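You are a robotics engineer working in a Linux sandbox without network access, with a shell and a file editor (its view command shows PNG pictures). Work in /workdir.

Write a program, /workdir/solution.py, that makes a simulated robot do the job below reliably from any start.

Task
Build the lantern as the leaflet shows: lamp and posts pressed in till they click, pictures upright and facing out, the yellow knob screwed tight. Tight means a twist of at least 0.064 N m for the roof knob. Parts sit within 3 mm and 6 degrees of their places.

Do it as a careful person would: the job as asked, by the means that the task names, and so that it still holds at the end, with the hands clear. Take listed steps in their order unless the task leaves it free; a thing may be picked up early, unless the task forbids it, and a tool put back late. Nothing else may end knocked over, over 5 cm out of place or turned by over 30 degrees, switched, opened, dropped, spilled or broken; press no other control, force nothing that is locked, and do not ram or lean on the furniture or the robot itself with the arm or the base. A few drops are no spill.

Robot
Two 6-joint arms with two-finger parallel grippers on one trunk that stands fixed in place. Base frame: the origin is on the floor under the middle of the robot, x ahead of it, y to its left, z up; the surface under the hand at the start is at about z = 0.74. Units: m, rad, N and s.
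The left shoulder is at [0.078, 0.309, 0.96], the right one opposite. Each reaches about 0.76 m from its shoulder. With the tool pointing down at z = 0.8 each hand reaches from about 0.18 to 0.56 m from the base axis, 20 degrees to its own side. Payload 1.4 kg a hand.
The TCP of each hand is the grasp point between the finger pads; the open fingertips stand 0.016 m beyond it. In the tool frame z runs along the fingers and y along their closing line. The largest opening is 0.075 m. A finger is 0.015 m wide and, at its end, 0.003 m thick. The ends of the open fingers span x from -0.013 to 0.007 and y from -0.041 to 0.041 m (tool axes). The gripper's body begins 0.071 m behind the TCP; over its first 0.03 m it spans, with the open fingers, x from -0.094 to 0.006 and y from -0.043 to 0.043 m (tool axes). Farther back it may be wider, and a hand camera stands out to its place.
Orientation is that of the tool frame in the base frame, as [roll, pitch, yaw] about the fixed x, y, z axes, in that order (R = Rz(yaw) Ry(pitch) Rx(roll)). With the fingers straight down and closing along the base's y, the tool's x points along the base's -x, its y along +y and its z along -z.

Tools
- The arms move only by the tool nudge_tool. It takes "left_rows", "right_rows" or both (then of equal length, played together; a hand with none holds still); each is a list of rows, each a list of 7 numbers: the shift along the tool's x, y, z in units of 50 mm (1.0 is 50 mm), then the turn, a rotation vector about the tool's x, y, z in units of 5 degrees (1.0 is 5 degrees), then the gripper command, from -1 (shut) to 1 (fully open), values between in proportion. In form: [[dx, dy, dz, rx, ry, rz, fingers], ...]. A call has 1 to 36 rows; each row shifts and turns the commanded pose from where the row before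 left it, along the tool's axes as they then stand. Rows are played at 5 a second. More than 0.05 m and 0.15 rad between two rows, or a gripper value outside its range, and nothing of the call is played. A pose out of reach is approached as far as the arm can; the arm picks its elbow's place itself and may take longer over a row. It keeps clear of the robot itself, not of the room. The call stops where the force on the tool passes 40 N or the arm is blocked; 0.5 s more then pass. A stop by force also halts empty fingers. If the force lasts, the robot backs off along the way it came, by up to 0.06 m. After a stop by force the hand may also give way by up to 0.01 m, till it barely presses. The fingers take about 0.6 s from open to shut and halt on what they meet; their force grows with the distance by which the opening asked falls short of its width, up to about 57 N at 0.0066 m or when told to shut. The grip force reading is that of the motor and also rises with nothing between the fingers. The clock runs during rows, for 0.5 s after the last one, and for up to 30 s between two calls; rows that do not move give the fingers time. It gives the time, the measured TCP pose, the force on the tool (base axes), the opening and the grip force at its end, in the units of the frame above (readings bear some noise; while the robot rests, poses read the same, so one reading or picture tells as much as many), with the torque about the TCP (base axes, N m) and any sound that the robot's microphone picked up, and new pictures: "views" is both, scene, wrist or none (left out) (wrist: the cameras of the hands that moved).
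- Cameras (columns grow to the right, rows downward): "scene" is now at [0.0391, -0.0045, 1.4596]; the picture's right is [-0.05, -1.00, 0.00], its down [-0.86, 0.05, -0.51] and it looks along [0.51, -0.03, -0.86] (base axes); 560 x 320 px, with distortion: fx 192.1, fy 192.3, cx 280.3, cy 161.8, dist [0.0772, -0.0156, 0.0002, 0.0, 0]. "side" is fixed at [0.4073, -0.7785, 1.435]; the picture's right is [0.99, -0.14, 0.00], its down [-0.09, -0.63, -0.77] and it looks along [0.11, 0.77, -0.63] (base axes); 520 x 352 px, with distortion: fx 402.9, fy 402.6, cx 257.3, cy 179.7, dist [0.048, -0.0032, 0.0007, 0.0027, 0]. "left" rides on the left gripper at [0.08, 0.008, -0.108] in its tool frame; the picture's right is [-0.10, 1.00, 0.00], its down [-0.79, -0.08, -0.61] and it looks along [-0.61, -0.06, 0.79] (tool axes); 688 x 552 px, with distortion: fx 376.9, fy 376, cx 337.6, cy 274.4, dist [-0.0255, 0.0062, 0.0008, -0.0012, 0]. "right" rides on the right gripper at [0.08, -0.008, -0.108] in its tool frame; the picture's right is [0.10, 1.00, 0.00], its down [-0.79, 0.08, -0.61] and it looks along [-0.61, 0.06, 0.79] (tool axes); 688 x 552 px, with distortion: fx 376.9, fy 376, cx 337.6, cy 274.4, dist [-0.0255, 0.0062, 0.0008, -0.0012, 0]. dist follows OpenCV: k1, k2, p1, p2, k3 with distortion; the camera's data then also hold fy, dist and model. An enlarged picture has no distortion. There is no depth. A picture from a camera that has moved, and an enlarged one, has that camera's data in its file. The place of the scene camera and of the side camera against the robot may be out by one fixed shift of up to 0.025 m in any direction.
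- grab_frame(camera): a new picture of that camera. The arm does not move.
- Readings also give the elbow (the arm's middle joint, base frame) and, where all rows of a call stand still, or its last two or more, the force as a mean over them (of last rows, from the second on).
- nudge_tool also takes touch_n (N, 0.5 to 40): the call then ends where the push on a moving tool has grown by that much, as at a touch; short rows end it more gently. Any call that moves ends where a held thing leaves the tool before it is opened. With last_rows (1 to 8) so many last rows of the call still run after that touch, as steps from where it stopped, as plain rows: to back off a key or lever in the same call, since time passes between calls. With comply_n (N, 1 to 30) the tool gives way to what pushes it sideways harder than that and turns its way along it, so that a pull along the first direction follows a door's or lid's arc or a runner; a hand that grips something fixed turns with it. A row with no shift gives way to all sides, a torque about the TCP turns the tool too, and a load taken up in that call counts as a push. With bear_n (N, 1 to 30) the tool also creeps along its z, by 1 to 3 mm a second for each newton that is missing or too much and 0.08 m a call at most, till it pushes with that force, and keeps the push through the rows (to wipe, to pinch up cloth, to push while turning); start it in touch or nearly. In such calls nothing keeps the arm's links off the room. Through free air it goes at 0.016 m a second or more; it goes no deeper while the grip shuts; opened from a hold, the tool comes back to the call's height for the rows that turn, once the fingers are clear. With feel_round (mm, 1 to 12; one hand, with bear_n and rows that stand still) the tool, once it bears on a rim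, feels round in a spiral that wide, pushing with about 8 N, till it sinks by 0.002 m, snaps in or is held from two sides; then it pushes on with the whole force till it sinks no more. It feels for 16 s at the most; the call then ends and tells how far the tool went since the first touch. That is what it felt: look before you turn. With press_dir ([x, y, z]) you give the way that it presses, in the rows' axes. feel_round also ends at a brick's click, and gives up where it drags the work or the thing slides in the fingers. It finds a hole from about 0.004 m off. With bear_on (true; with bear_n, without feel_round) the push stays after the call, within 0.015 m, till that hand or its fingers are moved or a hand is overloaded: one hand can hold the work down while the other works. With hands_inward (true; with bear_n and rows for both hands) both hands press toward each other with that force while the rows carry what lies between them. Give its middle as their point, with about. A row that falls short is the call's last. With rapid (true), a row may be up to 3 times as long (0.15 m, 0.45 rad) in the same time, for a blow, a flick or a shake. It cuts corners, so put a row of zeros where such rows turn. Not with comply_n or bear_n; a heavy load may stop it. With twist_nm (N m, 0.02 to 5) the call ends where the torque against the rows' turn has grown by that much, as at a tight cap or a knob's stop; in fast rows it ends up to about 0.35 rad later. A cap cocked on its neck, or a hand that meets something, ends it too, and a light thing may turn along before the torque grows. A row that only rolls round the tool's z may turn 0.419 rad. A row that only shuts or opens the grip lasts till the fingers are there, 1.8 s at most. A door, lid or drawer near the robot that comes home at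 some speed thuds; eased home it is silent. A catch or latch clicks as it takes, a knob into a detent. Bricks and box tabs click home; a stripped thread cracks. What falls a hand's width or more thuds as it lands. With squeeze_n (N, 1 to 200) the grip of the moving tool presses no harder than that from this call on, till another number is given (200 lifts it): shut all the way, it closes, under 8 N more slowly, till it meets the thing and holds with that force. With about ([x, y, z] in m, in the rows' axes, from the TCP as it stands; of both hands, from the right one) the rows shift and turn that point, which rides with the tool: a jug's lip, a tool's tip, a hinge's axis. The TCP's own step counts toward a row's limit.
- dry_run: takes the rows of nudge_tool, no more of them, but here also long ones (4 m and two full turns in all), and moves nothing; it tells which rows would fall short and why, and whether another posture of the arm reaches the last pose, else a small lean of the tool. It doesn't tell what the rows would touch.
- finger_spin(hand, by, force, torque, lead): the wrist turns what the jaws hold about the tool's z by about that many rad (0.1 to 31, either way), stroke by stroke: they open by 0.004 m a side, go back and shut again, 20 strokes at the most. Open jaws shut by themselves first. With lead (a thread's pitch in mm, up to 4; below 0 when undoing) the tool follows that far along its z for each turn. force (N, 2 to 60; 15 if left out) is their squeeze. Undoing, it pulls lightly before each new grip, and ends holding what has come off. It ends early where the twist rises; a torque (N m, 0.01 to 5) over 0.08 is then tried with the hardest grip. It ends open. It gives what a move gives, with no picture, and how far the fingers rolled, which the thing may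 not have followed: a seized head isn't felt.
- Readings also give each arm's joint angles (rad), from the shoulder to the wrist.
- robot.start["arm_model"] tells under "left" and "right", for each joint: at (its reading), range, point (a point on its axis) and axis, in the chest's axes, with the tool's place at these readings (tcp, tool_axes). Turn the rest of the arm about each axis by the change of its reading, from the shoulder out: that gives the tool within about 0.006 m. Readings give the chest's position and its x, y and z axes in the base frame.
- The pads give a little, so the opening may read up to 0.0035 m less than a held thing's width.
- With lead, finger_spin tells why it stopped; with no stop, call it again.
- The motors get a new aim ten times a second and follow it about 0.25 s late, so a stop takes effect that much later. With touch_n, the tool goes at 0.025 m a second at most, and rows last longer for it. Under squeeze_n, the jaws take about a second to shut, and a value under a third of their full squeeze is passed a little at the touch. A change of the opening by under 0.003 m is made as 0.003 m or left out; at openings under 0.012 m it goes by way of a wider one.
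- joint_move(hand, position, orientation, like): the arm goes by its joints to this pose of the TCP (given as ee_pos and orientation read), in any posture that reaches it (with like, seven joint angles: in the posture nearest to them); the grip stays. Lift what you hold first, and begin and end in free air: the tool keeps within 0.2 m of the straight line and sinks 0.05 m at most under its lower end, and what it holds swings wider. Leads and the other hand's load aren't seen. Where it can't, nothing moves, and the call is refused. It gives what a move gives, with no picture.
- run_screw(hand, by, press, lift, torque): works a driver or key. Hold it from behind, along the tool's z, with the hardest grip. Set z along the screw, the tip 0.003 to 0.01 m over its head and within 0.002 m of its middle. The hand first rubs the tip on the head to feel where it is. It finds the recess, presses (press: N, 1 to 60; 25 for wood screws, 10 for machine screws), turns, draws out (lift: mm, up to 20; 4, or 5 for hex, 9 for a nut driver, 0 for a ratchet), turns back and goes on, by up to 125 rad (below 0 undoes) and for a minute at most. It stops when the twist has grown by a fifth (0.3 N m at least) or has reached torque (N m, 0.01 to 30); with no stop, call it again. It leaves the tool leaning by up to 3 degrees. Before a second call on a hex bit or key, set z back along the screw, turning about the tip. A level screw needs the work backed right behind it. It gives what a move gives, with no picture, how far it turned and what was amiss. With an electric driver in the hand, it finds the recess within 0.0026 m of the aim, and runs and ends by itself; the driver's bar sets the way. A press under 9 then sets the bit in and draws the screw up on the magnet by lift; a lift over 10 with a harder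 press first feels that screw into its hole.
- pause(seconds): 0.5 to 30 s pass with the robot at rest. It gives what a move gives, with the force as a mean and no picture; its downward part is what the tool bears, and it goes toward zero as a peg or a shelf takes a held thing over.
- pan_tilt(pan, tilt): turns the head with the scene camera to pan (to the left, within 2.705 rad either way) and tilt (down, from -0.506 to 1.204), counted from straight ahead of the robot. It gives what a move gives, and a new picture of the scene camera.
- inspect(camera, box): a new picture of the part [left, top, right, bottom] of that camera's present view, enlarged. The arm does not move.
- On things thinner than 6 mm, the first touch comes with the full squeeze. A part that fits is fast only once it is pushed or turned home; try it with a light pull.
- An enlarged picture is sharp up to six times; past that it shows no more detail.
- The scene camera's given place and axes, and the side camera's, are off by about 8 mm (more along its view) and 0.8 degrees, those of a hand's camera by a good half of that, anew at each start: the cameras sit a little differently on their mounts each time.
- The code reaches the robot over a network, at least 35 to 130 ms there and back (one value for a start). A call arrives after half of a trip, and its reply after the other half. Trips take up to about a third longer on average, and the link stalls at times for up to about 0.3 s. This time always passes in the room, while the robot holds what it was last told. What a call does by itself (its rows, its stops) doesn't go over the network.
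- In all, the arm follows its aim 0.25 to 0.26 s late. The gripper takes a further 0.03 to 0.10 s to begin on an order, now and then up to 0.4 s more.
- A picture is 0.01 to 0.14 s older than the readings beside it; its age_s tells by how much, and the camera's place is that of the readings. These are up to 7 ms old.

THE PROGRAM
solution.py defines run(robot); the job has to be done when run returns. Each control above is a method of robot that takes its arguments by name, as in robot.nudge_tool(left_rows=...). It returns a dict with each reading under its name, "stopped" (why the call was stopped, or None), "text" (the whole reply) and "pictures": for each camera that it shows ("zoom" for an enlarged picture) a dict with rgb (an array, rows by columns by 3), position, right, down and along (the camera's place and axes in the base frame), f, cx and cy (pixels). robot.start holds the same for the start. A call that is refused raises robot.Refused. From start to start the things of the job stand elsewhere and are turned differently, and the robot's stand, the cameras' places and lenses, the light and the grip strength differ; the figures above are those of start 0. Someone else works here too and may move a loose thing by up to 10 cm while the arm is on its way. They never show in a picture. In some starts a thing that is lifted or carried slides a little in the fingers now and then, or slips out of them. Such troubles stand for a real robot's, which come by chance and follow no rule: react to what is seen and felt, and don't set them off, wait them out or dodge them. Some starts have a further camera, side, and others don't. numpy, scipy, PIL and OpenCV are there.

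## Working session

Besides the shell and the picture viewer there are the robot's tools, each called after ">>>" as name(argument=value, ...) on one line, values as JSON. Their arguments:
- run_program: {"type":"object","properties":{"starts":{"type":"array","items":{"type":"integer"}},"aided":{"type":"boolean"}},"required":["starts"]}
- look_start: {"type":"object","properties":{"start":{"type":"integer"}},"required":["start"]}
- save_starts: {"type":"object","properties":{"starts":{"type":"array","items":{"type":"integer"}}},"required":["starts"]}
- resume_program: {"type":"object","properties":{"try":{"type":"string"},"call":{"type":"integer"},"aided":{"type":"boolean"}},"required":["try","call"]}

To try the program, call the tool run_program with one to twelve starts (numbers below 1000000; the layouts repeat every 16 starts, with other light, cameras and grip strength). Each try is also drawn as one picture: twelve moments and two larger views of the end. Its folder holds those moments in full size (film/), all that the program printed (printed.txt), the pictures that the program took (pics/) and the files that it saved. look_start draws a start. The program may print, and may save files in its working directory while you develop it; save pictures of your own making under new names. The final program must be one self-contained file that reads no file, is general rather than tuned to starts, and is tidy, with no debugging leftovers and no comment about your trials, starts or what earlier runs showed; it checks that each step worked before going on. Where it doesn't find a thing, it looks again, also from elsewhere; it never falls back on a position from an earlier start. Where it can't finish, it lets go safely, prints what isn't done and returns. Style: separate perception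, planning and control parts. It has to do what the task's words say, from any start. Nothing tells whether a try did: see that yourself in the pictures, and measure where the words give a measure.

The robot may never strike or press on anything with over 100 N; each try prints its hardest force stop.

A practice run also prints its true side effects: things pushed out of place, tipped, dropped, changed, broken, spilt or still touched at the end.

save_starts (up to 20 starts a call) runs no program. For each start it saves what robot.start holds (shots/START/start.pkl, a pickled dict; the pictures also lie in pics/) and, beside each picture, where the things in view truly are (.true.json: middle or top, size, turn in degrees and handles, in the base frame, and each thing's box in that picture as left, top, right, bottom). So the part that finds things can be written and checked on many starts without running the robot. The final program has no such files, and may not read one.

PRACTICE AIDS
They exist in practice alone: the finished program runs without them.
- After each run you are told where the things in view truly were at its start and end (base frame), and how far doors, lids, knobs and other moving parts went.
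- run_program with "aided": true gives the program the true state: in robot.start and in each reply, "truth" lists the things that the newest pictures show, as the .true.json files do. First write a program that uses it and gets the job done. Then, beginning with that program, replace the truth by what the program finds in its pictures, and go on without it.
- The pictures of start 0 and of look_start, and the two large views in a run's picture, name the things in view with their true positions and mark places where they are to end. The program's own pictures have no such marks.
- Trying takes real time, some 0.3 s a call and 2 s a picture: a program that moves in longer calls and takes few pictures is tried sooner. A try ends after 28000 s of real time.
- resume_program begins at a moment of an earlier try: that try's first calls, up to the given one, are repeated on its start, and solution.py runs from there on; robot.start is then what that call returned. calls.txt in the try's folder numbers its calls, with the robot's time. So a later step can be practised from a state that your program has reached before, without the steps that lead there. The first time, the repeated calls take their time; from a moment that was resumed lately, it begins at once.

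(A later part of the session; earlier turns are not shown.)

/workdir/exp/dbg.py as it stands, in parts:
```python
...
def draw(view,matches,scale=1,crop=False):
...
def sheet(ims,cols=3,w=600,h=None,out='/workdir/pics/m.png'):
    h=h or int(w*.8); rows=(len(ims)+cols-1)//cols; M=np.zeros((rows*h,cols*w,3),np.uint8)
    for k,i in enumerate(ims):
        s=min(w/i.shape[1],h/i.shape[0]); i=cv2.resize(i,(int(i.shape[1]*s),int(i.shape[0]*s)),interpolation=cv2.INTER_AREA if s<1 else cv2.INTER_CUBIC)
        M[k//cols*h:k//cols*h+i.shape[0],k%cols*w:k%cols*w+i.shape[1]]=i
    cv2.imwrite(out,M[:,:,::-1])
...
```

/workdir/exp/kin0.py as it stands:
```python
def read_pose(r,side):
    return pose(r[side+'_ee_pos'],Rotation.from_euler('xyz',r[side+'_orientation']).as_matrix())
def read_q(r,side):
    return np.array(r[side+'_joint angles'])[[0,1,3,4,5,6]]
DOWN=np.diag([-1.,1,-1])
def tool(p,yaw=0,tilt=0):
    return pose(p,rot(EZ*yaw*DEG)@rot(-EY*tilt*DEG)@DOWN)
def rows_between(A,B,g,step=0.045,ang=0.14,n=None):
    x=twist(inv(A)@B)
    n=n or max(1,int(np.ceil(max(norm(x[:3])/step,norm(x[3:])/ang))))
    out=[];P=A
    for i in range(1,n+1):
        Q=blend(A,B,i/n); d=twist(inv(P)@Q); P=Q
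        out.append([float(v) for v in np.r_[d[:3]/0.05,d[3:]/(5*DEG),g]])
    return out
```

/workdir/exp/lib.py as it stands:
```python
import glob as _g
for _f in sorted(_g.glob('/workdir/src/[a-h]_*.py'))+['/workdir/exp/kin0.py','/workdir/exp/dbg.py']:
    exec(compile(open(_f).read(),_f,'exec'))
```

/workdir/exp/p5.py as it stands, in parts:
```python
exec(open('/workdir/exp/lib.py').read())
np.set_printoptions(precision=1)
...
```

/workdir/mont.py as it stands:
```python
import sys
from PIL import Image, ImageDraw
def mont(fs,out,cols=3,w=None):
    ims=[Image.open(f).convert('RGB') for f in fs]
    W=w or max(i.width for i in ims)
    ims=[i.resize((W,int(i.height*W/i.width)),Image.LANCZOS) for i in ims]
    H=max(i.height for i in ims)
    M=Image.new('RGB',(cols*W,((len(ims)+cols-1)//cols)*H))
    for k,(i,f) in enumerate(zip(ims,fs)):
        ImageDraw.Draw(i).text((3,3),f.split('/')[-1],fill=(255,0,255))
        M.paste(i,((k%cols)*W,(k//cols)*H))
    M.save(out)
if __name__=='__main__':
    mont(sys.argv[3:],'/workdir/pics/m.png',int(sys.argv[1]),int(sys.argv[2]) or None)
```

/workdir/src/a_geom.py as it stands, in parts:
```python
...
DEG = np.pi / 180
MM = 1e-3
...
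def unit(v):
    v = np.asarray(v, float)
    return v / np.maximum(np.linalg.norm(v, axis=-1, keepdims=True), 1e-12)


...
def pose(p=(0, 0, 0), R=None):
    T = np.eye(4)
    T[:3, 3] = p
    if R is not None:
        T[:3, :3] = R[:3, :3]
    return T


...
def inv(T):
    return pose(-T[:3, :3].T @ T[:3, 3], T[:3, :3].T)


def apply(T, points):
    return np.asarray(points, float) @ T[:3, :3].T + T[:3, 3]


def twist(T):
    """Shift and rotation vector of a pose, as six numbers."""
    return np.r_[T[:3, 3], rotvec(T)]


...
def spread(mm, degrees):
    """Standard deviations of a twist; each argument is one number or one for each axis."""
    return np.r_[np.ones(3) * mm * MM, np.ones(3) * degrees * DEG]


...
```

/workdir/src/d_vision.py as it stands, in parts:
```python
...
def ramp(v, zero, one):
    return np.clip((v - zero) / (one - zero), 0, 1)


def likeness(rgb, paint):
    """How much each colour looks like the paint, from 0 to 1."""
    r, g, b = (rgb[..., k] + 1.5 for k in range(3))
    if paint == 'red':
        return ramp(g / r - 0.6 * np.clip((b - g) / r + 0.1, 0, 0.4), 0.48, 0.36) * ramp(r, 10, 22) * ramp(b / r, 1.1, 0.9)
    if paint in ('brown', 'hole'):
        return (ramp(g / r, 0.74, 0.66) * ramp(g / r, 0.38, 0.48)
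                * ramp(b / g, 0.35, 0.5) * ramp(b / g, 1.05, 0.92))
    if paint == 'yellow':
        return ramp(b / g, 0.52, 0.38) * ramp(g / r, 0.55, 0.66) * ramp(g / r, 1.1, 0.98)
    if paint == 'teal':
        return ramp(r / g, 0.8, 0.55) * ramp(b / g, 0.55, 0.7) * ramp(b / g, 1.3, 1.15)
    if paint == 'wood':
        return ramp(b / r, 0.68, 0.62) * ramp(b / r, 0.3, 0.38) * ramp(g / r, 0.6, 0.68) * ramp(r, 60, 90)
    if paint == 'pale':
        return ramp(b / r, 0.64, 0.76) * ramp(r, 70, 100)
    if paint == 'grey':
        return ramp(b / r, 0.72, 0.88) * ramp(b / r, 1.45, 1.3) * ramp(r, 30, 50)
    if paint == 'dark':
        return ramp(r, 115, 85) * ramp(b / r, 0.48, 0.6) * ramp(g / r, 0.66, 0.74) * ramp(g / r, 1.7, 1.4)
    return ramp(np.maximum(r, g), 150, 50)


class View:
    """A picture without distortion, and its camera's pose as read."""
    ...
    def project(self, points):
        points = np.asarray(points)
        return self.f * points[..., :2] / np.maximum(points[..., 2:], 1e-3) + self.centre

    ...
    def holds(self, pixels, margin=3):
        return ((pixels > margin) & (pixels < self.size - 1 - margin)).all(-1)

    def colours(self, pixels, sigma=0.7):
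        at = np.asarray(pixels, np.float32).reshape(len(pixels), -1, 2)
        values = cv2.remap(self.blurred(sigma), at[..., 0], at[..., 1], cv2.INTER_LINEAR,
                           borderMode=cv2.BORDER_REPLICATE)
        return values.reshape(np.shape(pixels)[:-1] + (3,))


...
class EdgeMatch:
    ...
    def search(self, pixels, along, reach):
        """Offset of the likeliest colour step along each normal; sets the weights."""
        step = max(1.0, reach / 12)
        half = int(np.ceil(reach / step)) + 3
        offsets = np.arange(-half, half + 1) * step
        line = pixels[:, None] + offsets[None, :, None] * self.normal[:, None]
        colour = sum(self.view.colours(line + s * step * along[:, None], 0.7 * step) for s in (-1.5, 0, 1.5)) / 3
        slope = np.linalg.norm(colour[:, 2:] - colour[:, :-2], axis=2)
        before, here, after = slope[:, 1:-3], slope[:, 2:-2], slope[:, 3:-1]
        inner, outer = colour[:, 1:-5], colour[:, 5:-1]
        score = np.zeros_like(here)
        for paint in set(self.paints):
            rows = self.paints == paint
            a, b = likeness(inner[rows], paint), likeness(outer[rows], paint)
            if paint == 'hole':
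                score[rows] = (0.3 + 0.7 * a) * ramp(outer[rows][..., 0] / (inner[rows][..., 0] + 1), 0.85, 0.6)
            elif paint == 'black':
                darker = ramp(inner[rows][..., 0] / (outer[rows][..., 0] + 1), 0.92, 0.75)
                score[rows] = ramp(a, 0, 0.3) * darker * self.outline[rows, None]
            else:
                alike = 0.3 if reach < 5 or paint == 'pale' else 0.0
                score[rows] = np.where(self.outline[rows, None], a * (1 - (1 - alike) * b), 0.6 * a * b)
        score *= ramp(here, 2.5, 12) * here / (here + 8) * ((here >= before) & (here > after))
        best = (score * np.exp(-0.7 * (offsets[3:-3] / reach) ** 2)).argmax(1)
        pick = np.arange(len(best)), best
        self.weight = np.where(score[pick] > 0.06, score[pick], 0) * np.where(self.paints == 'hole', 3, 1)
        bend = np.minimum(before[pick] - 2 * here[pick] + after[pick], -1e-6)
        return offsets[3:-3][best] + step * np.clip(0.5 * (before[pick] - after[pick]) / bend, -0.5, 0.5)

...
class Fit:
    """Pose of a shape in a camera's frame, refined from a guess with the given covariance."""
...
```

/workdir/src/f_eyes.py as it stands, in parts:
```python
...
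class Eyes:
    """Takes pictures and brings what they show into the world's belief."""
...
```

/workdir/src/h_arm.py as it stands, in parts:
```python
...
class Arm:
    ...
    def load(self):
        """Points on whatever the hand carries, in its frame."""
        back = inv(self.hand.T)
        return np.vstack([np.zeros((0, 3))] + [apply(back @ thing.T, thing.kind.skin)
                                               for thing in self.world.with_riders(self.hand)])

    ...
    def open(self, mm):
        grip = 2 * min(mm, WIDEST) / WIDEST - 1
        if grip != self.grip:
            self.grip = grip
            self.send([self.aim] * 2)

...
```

```bash
cd /workdir && cat runs/012_start0/log.txt | cut -c1-220; cat runs/012_start0/printed.txt | tail -20
```

```text
[0] STEP 0 looking over the table real 0s
[8]     v001 find scene leaflet 0.88/155 [ 728.1 -124.4  880. ] yaw 18 tilt 2
[9]     v002 find scene roof 0.99/264 [ 376.9 -324.1  771. ] yaw 86 tilt 1
[10]     v003 find scene base 0.97/302 [ 407.2 -104.6  748.1] yaw 54 tilt 0
[11]     v004 find scene post rack 0.82/367 [534.8 111.9 797.7] yaw 1 tilt 3
[12]     v005 find scene panel rack 0.93/487 [ 557.6 -346.8  793.2] yaw -179 tilt 1
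[13]     v006 find scene stand 0.59/66 [448.2  34.1 747.9] yaw 175 tilt 1
[14]     v007 find scene stand 0.43/22 [769.7  83.5 749.5] yaw 107 tilt 0
[15]     v008 find scene stand 0.50/17 [746.1  68.6 753.1] yaw 17 tilt 0
[16]     v009 find scene lamp 0.99/70 [399.7 129.6 759.2] yaw -50 tilt 89
[17]     v010 find scene knob 0.78/78 [634.3 258.  750.3] yaw -81 tilt 91
[17] STEP 1 checking the arms real 17s
[18]     v011 mount left True 1.00 [4]
[20]     v012 left base ok 0.91/228 [5] [-31.6   9.8   2.9] [-1.3  0.9  0.7]
[20]     v013 left roof ok 0.99/281 [27] [-0.9  2.2  2.6] [ 0.7 -0.   0.2]
[22]     v014 left base ok 1.00/326 [6] [ 4.1 -2.7  5.4] [-1.7  0.1  0.1]
[22]     v015 left roof ok 0.97/232 [10] [-1.1  0.8  0.9] [ 0.5 -0.4  0.2]
[24]     v016 left base NOT SEEN 0.38/138 [] [3.1 1.5 0. ] [ 0.   0.5 -0.4]
[24]     v017 left roof ok 0.59/211 [12] [ 2.7 -0.6 -0.5] [-1.2  0.2 -0.8]
[26]     v018 mount right True 0.99 [3]
[28]     v019 right base ok 0.94/278 [5] [-8.3  8.3 -4.9] [-1.2 -3.   2.9]
[28]     v020 right roof ok 0.90/105 [5] [-1.   0.3  1.3] [ 0.4 -0.5 -0. ]
[30]     v021 right roof ok 0.91/218 [6] [-4.1 -2.5  3.9] [-0.7 -0.1 -0.5]
[30]     v022 right base ok 0.69/216 [6] [ 0.3  1.  -0.5] [-0.3 -0.3 -0. ]
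[33]     v023 right base ok 0.84/260 [10] [ 5.1 -3.5  3. ] [ 0.3 -0.1 -0.1]
[33]     v024 right roof ok 0.98/123 [2] [ 0.2 -0.  -0.5] [0.4 0.3 0.2]
[34] STEP 2 the lamp real 55s
[35]     v025 scene base ok 0.98/313 [8] [ 0.6 -0.3 -1.4] [ 0.3  0.4 -0. ]
[36]     v026 scene lamp ok 0.97/69 [2] [-0.3 -0.5 -0.1] [-2.3 -2.4 -0.1]
[36]   PLAN lamp from [376.  147.6 758.3] left w38 c=1.2 tilt 34 yaw -130 -> [394.  -95.4 765.7]  0.1s
[40]     v027 left lamp ok 0.92/79 [10] [-1.9  2.7  5.9] [2.2 0.9 0.4]
[44]     settle 4 [-0.6  1.1 -0.4]
[48]     v028 left lamp ok 0.91/74 [3] [-0.5  1.8  1.2] [-0.1  0.   0.4]
[52]     v029 left lamp ok 1.00/67 [2] [-0.4 -0.2  1. ] [0.9 1.2 0.2]
[55]     v030 left base NOT SEEN 0.53/141 [] [-2.8  0.  -0.4] [-0.6  0.4 -0.3]
[55]     v031 left lamp ok 0.84/56 [1] [-0.2  0.2  0.1] [-0.3  0.1 -0.2]
[56]     v032 scene base ok 1.00/111 [4] [ 0.3 -0.1 -0.5] [0.2 0.6 0. ]
[56]     v033 scene lamp NOT SEEN 0.00/0 [] [0. 0. 0.] [0. 0. 0.]
[60]     settle 4 [0.1 0.9 0. ]
[61]     v034 left base NOT SEEN 0.43/114 [] [-2.5  0.7 -0.1] [-0.5  0.2 -0.1]
[61]     v035 left lamp ok 0.79/53 [1] [-0.1  0.1  0.1] [-0.3  0.2 -0.1]
[61]   hover [-0.5  0.7 12. ] [-0.1  0.1  0.3] [ 1.6  1.5  1.8  8.3  8.9 12.5]
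[62]     settle 1 [-0.2  0.3 -0.4]
[63]     v036 left base NOT SEEN 0.32/91 [] [ 0.3 -1.1 -0.4] [-0.2  0.4  0.1]
[63]     v037 left lamp ok 0.79/53 [1] [0.  0.  0.1] [-0.4  0.2 -0.1]
[63]   hover [-0.4  0.1 11.6] [-0.1  0.1  0. ] [ 1.6  1.5  1.8  8.1  8.6 11.7]
[64]   lowered [ 6.  -2.   9.2]
[68]     v038 left base ok 0.96/108 [3] [-2.4 -1.   1.1] [-0.7 -0.  -0.2]
[68]     v039 left lamp ok 0.97/72 [2] [ 0.8 -1.7  1.2] [1.4 1.6 0.3]
[68]   left at [ 8.4 -0.8 10.7] 0.36448057307787685 0.4226338571710058
[68] STEP 3 room to build real 106s
[68] STEP 4 the lamp's click real 106s
[68]   PLAN lamp from [ 398.4 -100.8  793.2] left w38 c=1.0 tilt -19 yaw -37 -> [ 323.9 -107.5  776.7]  0.1s
[71]     v040 left lamp ok 1.00/59 [1] [-1.4  0.6 -1. ] [-0.2 -0.2  0.2]
[75]     settle 4 [ 1.7  3.  -1.3]
[78]     v041 left lamp ok 0.98/60 [2] [1.3 0.2 0.6] [-0.2 -0.3  0.3]
[84]   push 6 [ 6.2 -0.5  8.9] [-4.7, 4.3, 5.3]
[85]   push 12 [ 5.6 -0.5  7.5] [-1.7, 1.6, 11.7]
[86]   push 18 [ 3.9 -0.8  6.2] [-0.5, -0.5, 17.9]
[87]   push 24 [ 1.  -0.2  3.2] [-2.9, 1.5, 22.6]
[88]   push 30 [-2.1 -0.4 -3.2] [-2.0, 1.4, 27.2]
[91]     v042 left base NOT SEEN 0.03/7 [] [ 2.   2.8 -1.2] [ 0.9 -1.4 -3.1]
[91]     v043 left lamp ok 1.00/35 [1] [ 0.9 -0.9  0.6] [-0.4 -0.2  0.1]
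[91]   base under lamp [ -6.5   3.9 -11.5   0.4  -0.4  -1. ]
[93]     v044 left lamp ok 1.00/34 [0] [ 0.1 -0.1 -0.1] [ 0.1 -0.1  0.2]
[97]     settle 4 [ 1.7 -1.6  3.8]
[102]     v045 left base NOT SEEN 0.03/4 [] [ 0.4  1.6 -0.1] [0.  0.  5.3]
[102] STEP 5 post 1 real 153s
[102]   PLAN post from [531.9  47.3 798.5] left w16 c=0.7 tilt -31 yaw 1 -> [ 380.6 -108.2  766. ]  0.1s
[105]     v046 left post ok 0.98/301 [3] [-2.   0.8  0.6] [0. 1. 0.]
[109]     settle 4 [1.5 2.4 0.4]
[113]     v047 left post ok 0.91/240 [5] [-0.  -0.2 -0.6] [-0.1 -0.4 -0.7]
[117]     v048 left post ok 0.94/237 [3] [ 1.3 -0.   0.3] [ 0.1 -1.6 -0.3]
[119]     v049 left base NOT SEEN 0.03/3 [] [6.5 2.2 0.2] [-0.  -0.1 10.7]
[119]     v050 left post ok 0.97/246 [0] [-0. -0.  0.] [-0.   0.  -0.1]
[120]     v051 scene base NOT SEEN 0.05/11 [] [8.1 3.1 0.4] [-0.1 -0.3 10.4]
[120]     v052 scene post ok 0.92/140 [5] [1.2 0.4 0.5] [ 0.7 -0.5  0.3]
[124]     settle 4 [ 1.  -0.   2.4]
[125]     v053 left base NOT SEEN 0.05/5 [] [7.3 2.7 0.1] [-0.1 -0.2 11.8]
[125]     v054 left post ok 0.97/244 [0] [-0.1  0.1  0.1] [-0.1 -0.   0. ]
[125]   hover [ 0.6  0.8 17.3] [-0.  -0.2 -0.2] [ 4.6  4.6  0.9  5.3  5.4 78.5]
[129]     settle 4 [ 0.2 -0.5  1.8]
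[130]     v055 left base NOT SEEN 0.04/4 [] [ 0.1 -0.3 -0.1] [0.1 0.1 0.8]
[130]     v056 left post ok 0.97/245 [0] [-0.1  0.1  0.1] [-0.1 -0.   0.1]
[130]   hover [ 0.5 -0.1 16.8] [-0.2 -0.1  0.1] [ 4.5  4.6  0.9  5.3  5.3 78.5]
[131]   lowered [ 3.6  0.4 11.3]
[132]   push 6 [ 2.3  0.1 10.4] [-1.0, 1.6, 7.6]
[133]   push 12 [-0.2 -0.3  8.3] [-1.5, 3.5, 12.8]
[134]   push 18 [-1.8 -0.7  6.7] [-1.5, 3.0, 20.2]
[135]   push 24 [-6.1 -0.6  0.4] [0.2, -0.5, 24.0]
[136]   push 30 [-7.6 -0.  -2.8] [-2.3, 2.4, 30.6]
[140]     v057 left base NOT SEEN 0.04/3 [] [9.3 0.8 0.4] [-0.2 -0.3 11.8]
[140]     v058 left post ok 0.98/314 [2] [-0.7  0.6  2. ] [-1.2  0.3  0.9]
[140]   left at [47.2 42.8 14.2] 0.8744371432622163 0.5733366058488572
[140] STEP 6 post 2 real 217s
[140]   PLAN post from [531.2  97.3 798.6] left w16 c=0.5 tilt -21 yaw 1 -> [335.3 -35.1 766. ]  0.1s
[143]     v059 left post ok 0.97/249 [3] [1.7 1.1 1. ] [ 0.1  0.5 -0.2]
[147]     settle 4 [-0.2  3.9 -3.8]
[151]     v060 left post ok 0.88/264 [1] [ 0.1 -0.   0.4] [-0.1 -0.1 -0.3]
[158]     v061 left post ok 0.69/186 [1] [-0.9  0.6 -0. ] [ 0.7  0.6 -1.1]
[160]     v062 left base NOT SEEN 0.04/8 [] [ 6.5 -1.2  0.7] [ 0.1 -0.  -0.3]
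[160]     v063 left post ok 0.77/227 [3] [-0.1 -0.2 -0.4] [-0.4 -0.1 -0.5]
[161]     v064 scene base NOT SEEN 0.03/6 [] [-1.3  2.  -0.1] [-0.   0.   1.1]
[161]     v065 scene post ok 0.90/93 [1] [ 0.7 -0.3  0.4] [-0.2 -0.2  0.4]
[165]     settle 4 [ 0.4 -0.4  0.3]
[166]     v066 left base NOT SEEN 0.10/21 [] [-7.   0.9 -0.8] [0.2 0.2 0.2]
[166]     v067 left post ok 0.75/220 [1] [-0.1 -0.1  0. ] [-0.2 -0.  -0.2]
[166]   hover [ 0.6  0.1 15.2] [-0.3 -0.2 -0.3] [ 4.7  4.8  0.8  5.3  5.3 80.7]
[167]   lowered [ 1.4 -0.3  1.2]
[168]   push 6 [-11.4  -0.8 -12.6] [-1.7, 2.0, 2.5]
[169]   push 12 [-12.6  -1.2 -14. ] [-0.2, 1.5, 14.4]
[170]   push 18 [-13.6  -1.3 -15.1] [-0.6, 1.3, 18.7]
[171]   push 24 [-17.9  -1.7 -18.8] [-2.0, 2.0, 25.0]
[172]   push 30 [-20.6  -2.2 -22. ] [0.7, -0.7, 30.0]
[176]     v068 left base NOT SEEN 0.06/15 [] [-3.1  3.1 -0.6] [ 0.1 -0.1 -3.6]
[176]     v069 left post ok 0.98/314 [1] [-0.5 -0.7  0.9] [-1.2  0.   1.7]
[176]   left at [-53.1  42.3 -11.3] 1.2940394645655957 1.8910251395124738
[176] ALL DONE
[177]     TRUTH lantern base [390. -94. 753.] 53.0 0 mine off [ 32.6 145.1  -6.5] -5.1
[177]     TRUTH picture panel [ 500. -280.  789.] -90.0 0 mine off [ 5.5 -3.2 -0. ] 90.1
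[177]     TRUTH picture panel [ 560. -280.  789.] -90.0 0 mine off [ 5.5 -3.1 -0. ] 90.1
[177]     TRUTH picture panel [ 500. -390.  789.] -90.0 0 mine off [ 5.6 -3.2  0.3] 90.1
[177]     TRUTH picture panel [ 560. -390.  789.] -90.0 0 mine off [ 5.6 -3.1  0.3] 90.1
[177]     TRUTH lantern roof [ 356. -310.  772.] -94.0 0 mine off [ 2.7 -3.8  0.8] -3.9
[177]     TRUTH corner post [530. 195. 798.] -90.0 0 mine off [0.  2.5 0.8] 0.6
[177]     TRUTH corner post [530. 145. 798.] -90.0 0 mine off [0.5 2.5 0.7] 0.6
[177]     TRUTH corner post [328. -27. 792.] -145.0 0 mine off [202.5 174.5   6.7] 0.6
[177]     TRUTH corner post [ 382. -112.  818.] -148.0 1 mine off [148.5 259.5 -19.3] 0.6
[177]     TRUTH candle lamp [ 323. -103.  791.] 124.0 0 mine off [ 99.6 154.1 -44.5] -5.1
[177]     TRUTH roof knob [608. 269. 752.] 148.0 90 mine off [0.7 5.4 0.3] 55.3
[177]     TRUTH leaflet [ 730. -107.  873.] -74.0 0 mine off [ -9.2 -10.8  -0.8] 17.2
END real 272s cpu 12s
```

View /workdir/start0/pics/000_scene.png

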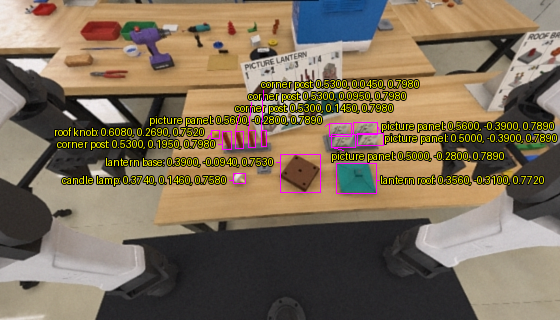

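```bash
cd /workdir && python mont.py 2 688 runs/012_start0/v016* runs/012_start0/v030* runs/012_start0/v036* runs/012_start0/v048* ; cat exp/e5.py | head -60
```

```text
import pickle,time
def run(robot):
    np.set_printoptions(precision=1,suppress=True,linewidth=200)
    s=robot.start; last=s
    cmd={k:read_pose(s,k) for k in ('left','right')}; log=[]; grip={'left':1,'right':1}
    V={k:View(k,s['pictures'][k]) for k in s['pictures']}
    X={k:inv(read_pose(s,k))@V[k].pose for k in cmd}
    ch={k:Chain(s['arm_model'][k],pose([0,0,.96])) for k in cmd}
    def go(side,T,n=0,g=None):
        nonlocal last
        if g is not None: grip[side]=g
        A=T
        for i in range(n+1):
            last=robot.nudge_tool(**{side+'_rows':rows_between(cmd[side],A,grip[side],.03,.12)+[[0,0,0,0,0,0,grip[side]]]}); cmd[side]=A
            A=pose(T[:3,3]-read_pose(last,side)[:3,3])@A
        print(side,'%.2f'%ch[side].room(T),twist(inv(T)@read_pose(last,side))*1e3,last[side+'_width'],last[side+'_contact_force'],[l for l in last['text'].split('\n') if l.split(':')[0] not in s and 'allow' not in l and 'mean' not in l])
    def zoom(tag,cam,P,rad):
        C=read_pose(last,cam)@X[cam] if cam in X else V[cam].pose
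        c=apply(inv(C),P); uv=V[cam].project(c); k=rad/c[2]*V[cam].f
        box=np.r_[np.maximum(uv-k,0),np.minimum(uv+k,V[cam].size)].astype(int).tolist()
        try: z=robot.inspect(camera=cam, box=box)
        except robot.Refused as e: print(tag,e); return
        log.append((tag,cam,{k:v for k,v in last.items() if k!='pictures'},z['pictures']['zoom'],z['truth']))
    L=[.374,.146,.758]
    for yaw in (-130,-80,-40,30):
        go('left',tool([L[0],L[1],.87],yaw)); zoom('lamp','left',L,.033)
    zoom('stand','left',[.43,.06,.75],.04)
    K=[.608,.269,.752]
    go('left',tool([.5,.27,.93],0,10))
    go('left',tool([.58,.31,.87],0,20)); zoom('knob','left',K,.025)
    go('left',tool([.58,.30,.86],0,15)@turn(EZ*-55*DEG)); zoom('knob','left',K,.025)
    go('left',tool([.52,.195,.9],0,20)); zoom('post','left',[.53,.195,.8],.055);zoom('posttop','left',[.53,.195,.85],.022); zoom('rack','left',[.53,.12,.78],.13)
    go('left',tool([.53,.195,.835],0,20),2)
    go('left',cmd['left'],g=-1); zoom('held','left',[.53,.195,.81],.06)
    go('left',pose([0,0,.04])@cmd['left']); zoom('held','left',[.53,.195,.85],.06)
    go('left',tool([.33,.06,1.0],-50,20))
    go('right',tool([.3,-.25,.95],45,20))
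    go('right',tool([.3,-.06,.9],70,45)); zoom('peg','right',[.33,.06,.92],.03); zoom('peg','right',[.33,.06,.96],.065)
    go('left',tool([.33,.09,.91],-20,0)); zoom('hand','right',[.36,.08,.96],.1)
    go('left',tool([.33,.12,.97],-50,20))
    go('right',tool([.33,-.25,.95],0,0))
    go('right',tool([.48,-.33,.93],0,10)); zoom('panels','right',[.53,-.335,.78],.13)
    go('right',tool([.48,-.28,.9],60,0));go('right',tool([.5,-.28,.87],90,0)); zoom('panels','right',[.53,-.3,.78],.11)
    go('right',tool([.356,-.31,.9],-4,0)); zoom('roof','right',[.356,-.31,.76],.09)
    go('right',tool([.356,-.31,.83],-4,0)); zoom('stud','right',[.356,-.31,.795],.025)
    go('right',tool([.356,-.313,.791],-4,0),2)
    go('right',cmd['right'],g=-1); zoom('heldroof','right',[.356,-.31,.76],.1)
    go('right',tool([.356,-.31,.93],-4,0))
    go('left',tool([.3,.2,.92],-80,30))
    go('right',tool([.33,-.12,.95],80,0)); zoom('roofside','left',[.33,-.12,.92],.1)
    go('right',tool([.33,-.1,.95],80,45)); zoom('under','left',apply(cmd['right'],[0,0,.04]),.1)
    go('right',tool([.33,-.1,.95],80,80)); zoom('under','left',apply(cmd['right'],[0,0,.04]),.1)
    pickle.dump((s,log),open('log.pkl','wb'))
```

View /workdir/pics/m.png

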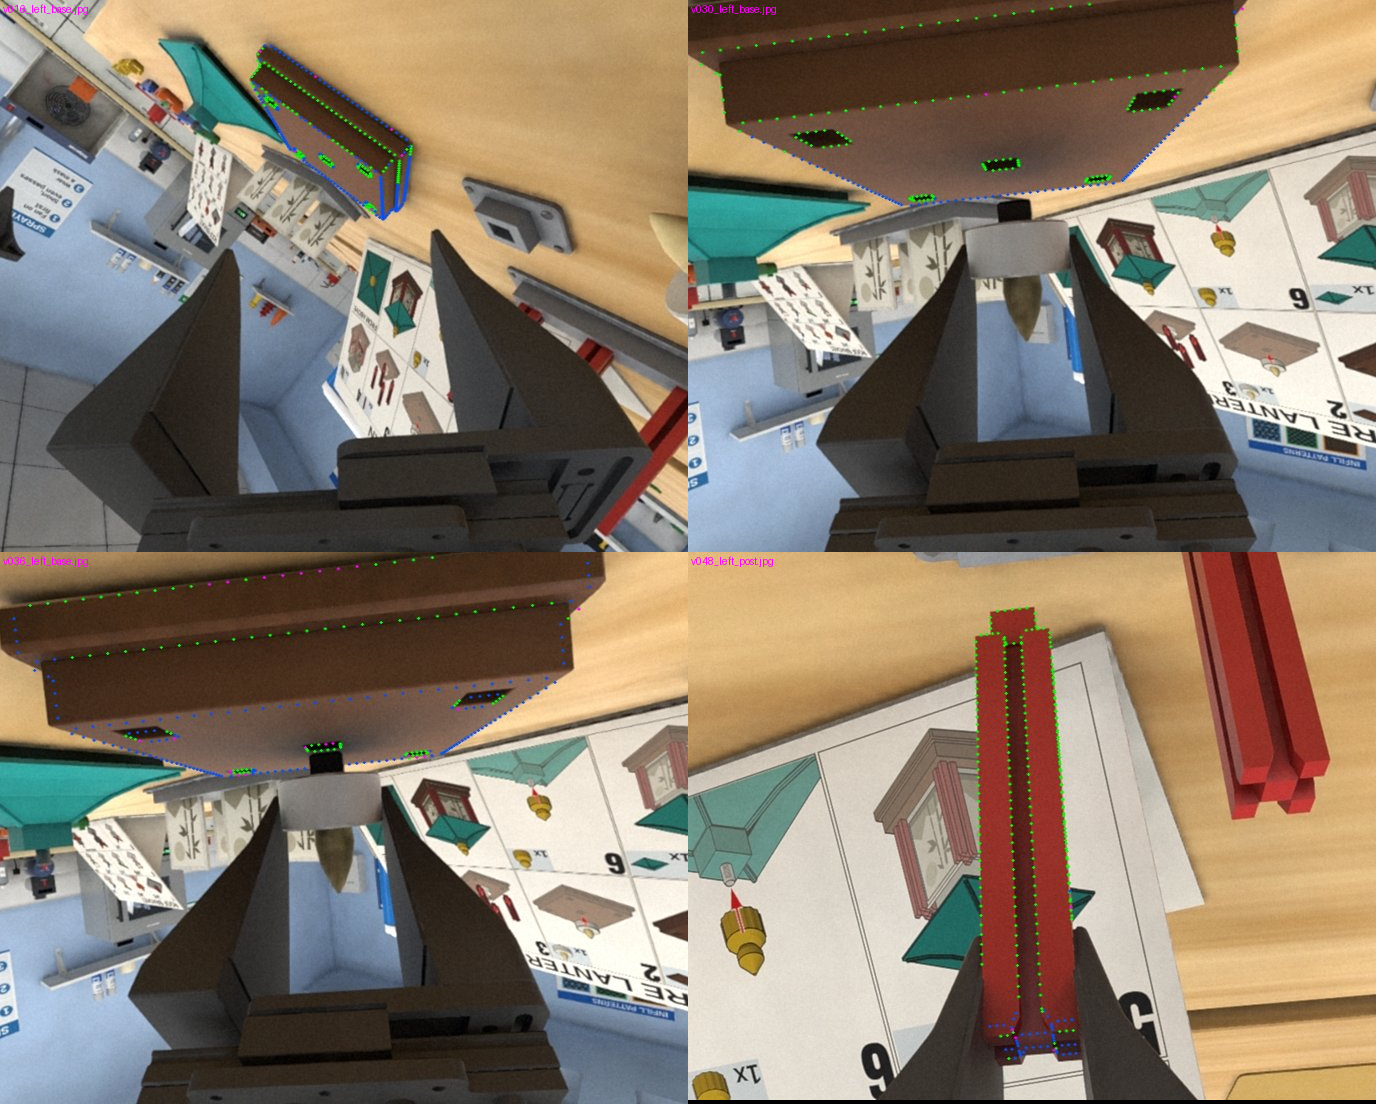

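```bash
cd /workdir && cat > exp/rf.py <<'EOF'
# offline re-fitting of saved fits
exec(open('/workdir/exp/lib.py').read())
def load_fit(run,n,fits=None):
    fits=fits or pickle.load(open('/workdir/runs/%s/fits.pkl'%run,'rb')); f=fits[n]
    v=View.__new__(View); v.camera=f['camera']; v.f=f['f']; v.centre=f['centre']; v.pose=f['pose']; v.blurs={}
    v.rgb=cv2.imdecode(np.fromfile('/workdir/runs/%s/s%03d.bin'%(run,f['shot']),np.uint8),1); v.size=np.array(v.rgb.shape[1::-1])
    covers=[(eval(n),T,g) for n,T,g in f['covers']]
    kind=next((k for k in globals().values() if isinstance(k,Kind) and k.name==f['tag'].replace('find','')),None)
    return v,kind,covers,f
EOF
cat > /tmp/a.py <<'EOF'
exec(open('/workdir/exp/rf.py').read())
for n in (12,14,16,19,22,30,34,38,25):
    v,k,cv,f=load_fit('012_start0',n); T=f['result']
    P=np.array([(x,y,0) for x in (-53,-20,20,53) for y in (-53,-20,20,53)])*MM
    px=v.project(apply(T,P)); c=v.colours(px,2)[v.holds(px)]
    print(n,[tuple(int(a) for a in x) for x in c[::2]])
v,k,cv,f=load_fit('012_start0',48)
print([tuple(int(a) for a in v.colours(np.array([p]),1.5)[0]) for p in [(305,200),(310,440),(312,475),(315,500),(375,500),(345,500),(345,520),(100,50),(640,400)]])
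v,k,cv,f=load_fit('012_start0',30)
print([tuple(int(a) for a in v.colours(np.array([p]),1.5)[0]) for p in [(640,50),(560,90),(30,160),(200,360),(260,400),(420,400),(300,50),(30,215),(100,195)]])
EOF
python /tmp/a.py
```

```text
12 [(121, 80, 56), (123, 81, 56), (122, 81, 57), (121, 79, 56), (118, 78, 54), (120, 80, 56), (124, 84, 57), (125, 85, 59)]
14 [(126, 87, 59), (122, 80, 57), (131, 90, 60), (123, 81, 57), (137, 95, 64), (126, 85, 59), (153, 111, 76), (142, 98, 67)]
16 [(126, 93, 67), (118, 84, 64), (119, 92, 73), (130, 95, 76), (132, 109, 88), (128, 96, 79), (142, 113, 85), (118, 95, 83)]
19 [(99, 66, 46), (100, 67, 47), (96, 63, 44), (99, 66, 46), (96, 64, 44), (100, 67, 47), (98, 65, 45), (101, 68, 48)]
22 [(105, 74, 52), (121, 89, 66), (96, 66, 48), (113, 82, 66), (99, 68, 51), (111, 77, 60), (100, 70, 51), (114, 81, 64)]
30 [(111, 80, 64), (107, 75, 56), (116, 86, 71), (91, 69, 58), (128, 98, 81), (109, 85, 73), (140, 111, 89), (162, 129, 100)]
34 [(119, 91, 77), (113, 84, 68), (124, 98, 84), (97, 79, 69), (141, 113, 97), (114, 94, 82), (126, 106, 94), (180, 149, 117)]
38 [(110, 77, 58), (105, 73, 54), (113, 81, 64), (92, 68, 55), (132, 97, 73), (174, 164, 154)]
25 [(95, 59, 40), (95, 60, 40), (97, 61, 41), (96, 60, 39), (96, 61, 40), (97, 61, 41), (98, 62, 41), (100, 63, 42)]
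[(150, 50, 42), (130, 42, 36), (106, 40, 34), (47, 24, 24), (63, 35, 35), (81, 55, 53), (220, 213, 203), (222, 184, 127), (238, 201, 144)]
[(245, 202, 143), (241, 200, 143), (209, 171, 109), (44, 35, 26), (50, 47, 46), (49, 51, 53), (68, 42, 25), (45, 154, 147), (33, 63, 53)]
```

```bash
cd /workdir && python - <<'EOF'
p='src/d_vision.py'; s=open(p).read()
old=s[s.index("    if paint == 'red':"):s.index("    if paint == 'yellow':")]
new='''    if paint == 'red':
        plain = ramp(g / r - 0.6 * np.clip((b - g) / r + 0.1, 0, 0.4), 0.48, 0.36)
        shiny = ramp(g / r, 0.78, 0.68) * ramp((g - b) / np.maximum(r - b, 1), 0.28, 0.15)
        return np.maximum(plain, 0.3 * shiny) * ramp(r, 10, 22) * ramp(b / r, 1.1, 0.9)
    if paint in ('brown', 'hole'):
        plain = ramp(g / r, 0.74, 0.66) * ramp(b / g, 0.35, 0.5)
        shiny = ramp(g / r, 0.94, 0.88) * ramp(b / g, 0.62, 0.7) * ramp(r, 205, 175)
        return np.maximum(plain, 0.3 * shiny) * ramp(g / r, 0.38, 0.48) * ramp(b / g, 1.05, 0.92)
'''
s=s.replace(old,new).replace("0.6 * a * b)","0.6 * np.sqrt(a * b))")
open(p,'w').write(s)
EOF
cat >> exp/rf.py <<'EOF'
def refit(run,ns=None,show=False,cols=3,w=460):
    fits=pickle.load(open('/workdir/runs/%s/fits.pkl'%run,'rb')); ims=[]
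    for n in ns or fits:
        if 'guess' not in fits[n] or fits[n]['tag']=='fingers': continue
        v,k,cv,f=load_fit(run,n,fits)
        fit=Eyes.fit(None,v,k.shape,f['guess'],f['cov'],cv)
        R=(v.pose@fit.pose)[:3,:3]; d=twist(inv(f['result'])@fit.pose)
        print(n,v.camera,k.name,'%.2f/%d'%(fit.share,fit.count),R@d[:3]/MM,R@d[3:]/DEG)
        ims.append(draw(v,[(fit.match,fit.pose)]))
    if show: sheet(ims,cols,w)
EOF
cat > /tmp/a.py <<'EOF'
exec(open('/workdir/exp/rf.py').read())
refit('012_start0',[12,14,16,19,22,23,25,30,34,36,38,46,47,48,50,61,63,42,49,51,64])
refit('012_start0',[16,30,34,36,48,61],True)
EOF
python /tmp/a.py | head -21
```

```text
12 left base 0.91/236 [ 0.   -0.03 -0.03] [ 0.   -0.01  0.01]
14 left base 1.00/327 [-0.01 -0.01 -0.01] [ 0.   -0.01 -0.  ]
16 left base 0.63/250 [-0.07  0.45  0.13] [-0.   -0.1   0.19]
19 right base 0.94/278 [ 0.05  0.06 -0.08] [ 0.02 -0.02  0.  ]
22 right base 0.86/278 [-0.01  0.19 -0.07] [ 0.03 -0.    0.  ]
23 right base 0.84/260 [-0.01  0.01  0.01] [ 0.  0. -0.]
25 scene base 0.98/315 [ 0.01 -0.01 -0.03] [-0.01 -0.01 -0.  ]
30 left base 0.98/220 [-0.   -0.02 -0.03] [ 0.    0.02 -0.03]
34 left base 0.85/218 [-0.01 -0.02 -0.03] [-0.01  0.04 -0.07]
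36 left base 0.83/215 [-2.63  1.94  0.08] [-0.27 -0.27 -0.28]
38 left base 1.00/113 [-0.01  0.    0.  ] [-0.    0.01  0.  ]
46 left post 1.00/311 [-0.    0.    0.01] [ 0.   -0.01 -0.01]
47 left post 0.97/300 [-0.16  0.06  1.56] [-0.01  0.24  0.03]
48 left post 0.96/248 [ 0.   -0.   -0.01] [ 0.    0.01 -0.  ]
50 left post 0.97/252 [-0.    0.01  0.01] [-0.01 -0.01 -0.02]
61 left post 0.79/231 [ 0.29 -0.03 -0.47] [-0.04 -0.51  0.04]
63 left post 0.80/236 [0.02 0.05 0.02] [-0.03 -0.    0.31]
42 left base 0.01/8 [-2.13 -2.54  1.23] [-0.84  1.39  2.64]
49 left base 0.04/4 [-0.04 -0.85  0.29] [-0.01  0.02  1.  ]
51 scene base 0.05/11 [-0.01 -0.05 -0.  ] [0.   0.   0.02]
64 scene base 0.03/6 [-0.08 -0.06 -0.06] [0.06 0.29 8.21]
```

View /workdir/pics/m.png

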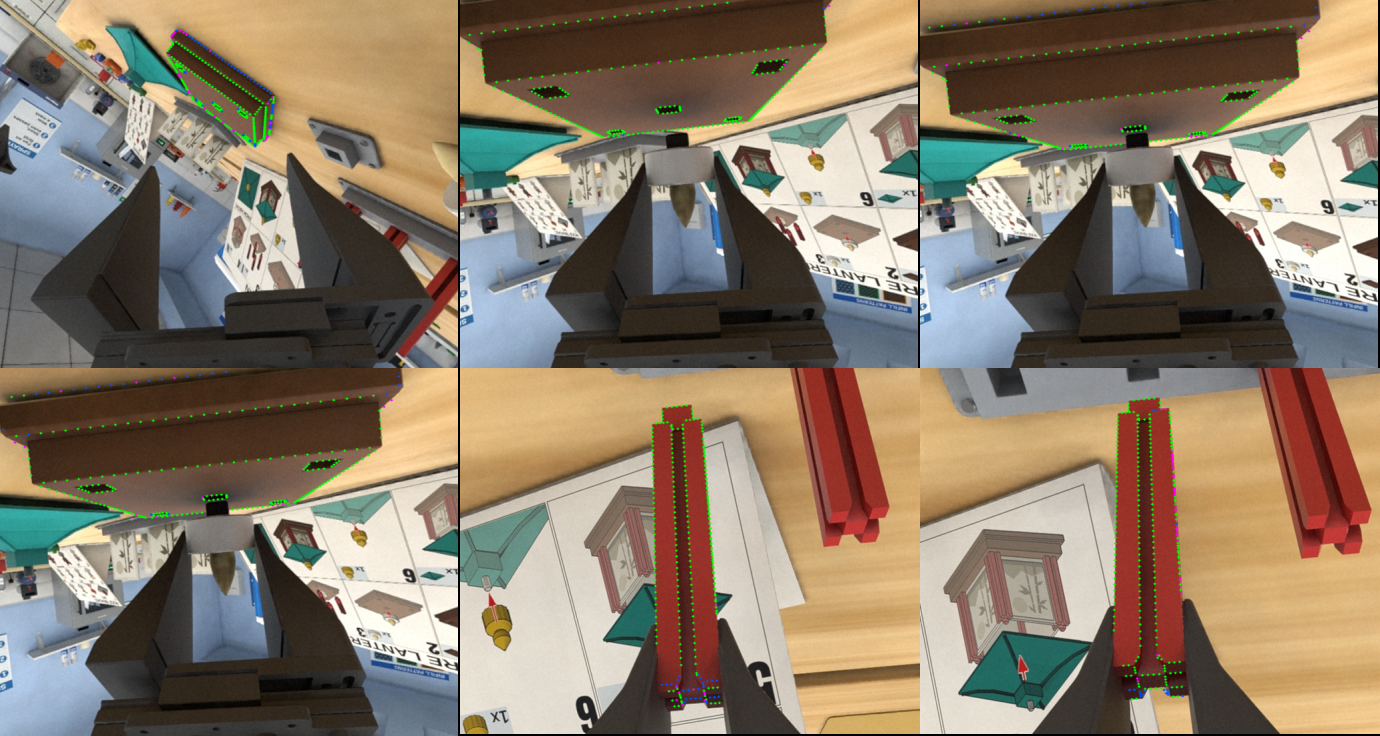

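```bash
cd /workdir && cat > /tmp/a.py <<'EOF'
exec(open('/workdir/exp/rf.py').read())
ims=[]
for n in (47,48,50,61,63):
    v,k,cv,f=load_fit('012_start0',n)
    fit=Eyes.fit(None,v,k.shape,f['guess'],f['cov'],cv)
    ray=unit(fit.pose[:3,3]); out=[]
    for d in (-4,-2,0,2,4):
        g=Fit(v,k.shape,f['guess'],f['cov']+np.diag(spread(1,1)**2),4.5,cv,pose(ray*d*MM)@fit.pose)
        out.append(g); print(n,d,g.count,'%.2f'%g.share,'%.1f'%((g.pose[:3,3]-fit.pose[:3,3])@ray/MM), '%.1f'%(twist(inv(fit.pose)@g.pose)[5]/DEG),end=' | ')
    print()
    g=max(out,key=lambda g:g.count); ims.append(draw(v,[(g.match,g.pose)],2,True))
sheet(ims,5,280,1000)
EOF
python /tmp/a.py
```

```text
47 -4 298 0.96 -0.0 -0.0 | 47 -2 301 0.97 -0.0 -0.0 | 47 0 301 0.97 -0.0 -0.0 | 47 2 249 0.91 0.4 0.0 | 47 4 255 0.95 1.2 -0.0 | 
48 -4 265 0.98 -1.6 -0.1 | 48 -2 264 0.98 -1.6 -0.1 | 48 0 248 0.96 0.0 0.0 | 48 2 249 0.96 0.0 0.0 | 48 4 247 0.96 0.0 0.0 | 
50 -4 269 0.96 -1.7 -0.1 | 50 -2 269 0.96 -1.7 -0.1 | 50 0 252 0.97 0.0 0.0 | 50 2 252 0.97 0.0 0.0 | 50 4 252 0.97 -0.0 0.0 | 
61 -4 192 0.70 -0.6 0.1 | 61 -2 231 0.79 0.0 -0.0 | 61 0 236 0.81 -0.0 0.3 | 61 2 234 0.80 -0.0 0.3 | 61 4 230 0.79 0.1 0.0 | 
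63 -4 195 0.72 -1.9 -0.2 | 63 -2 237 0.80 0.0 -0.0 | 63 0 237 0.79 -0.0 0.2 | 63 2 236 0.79 -0.0 0.2 | 63 4 215 0.76 2.2 0.0 | 
```

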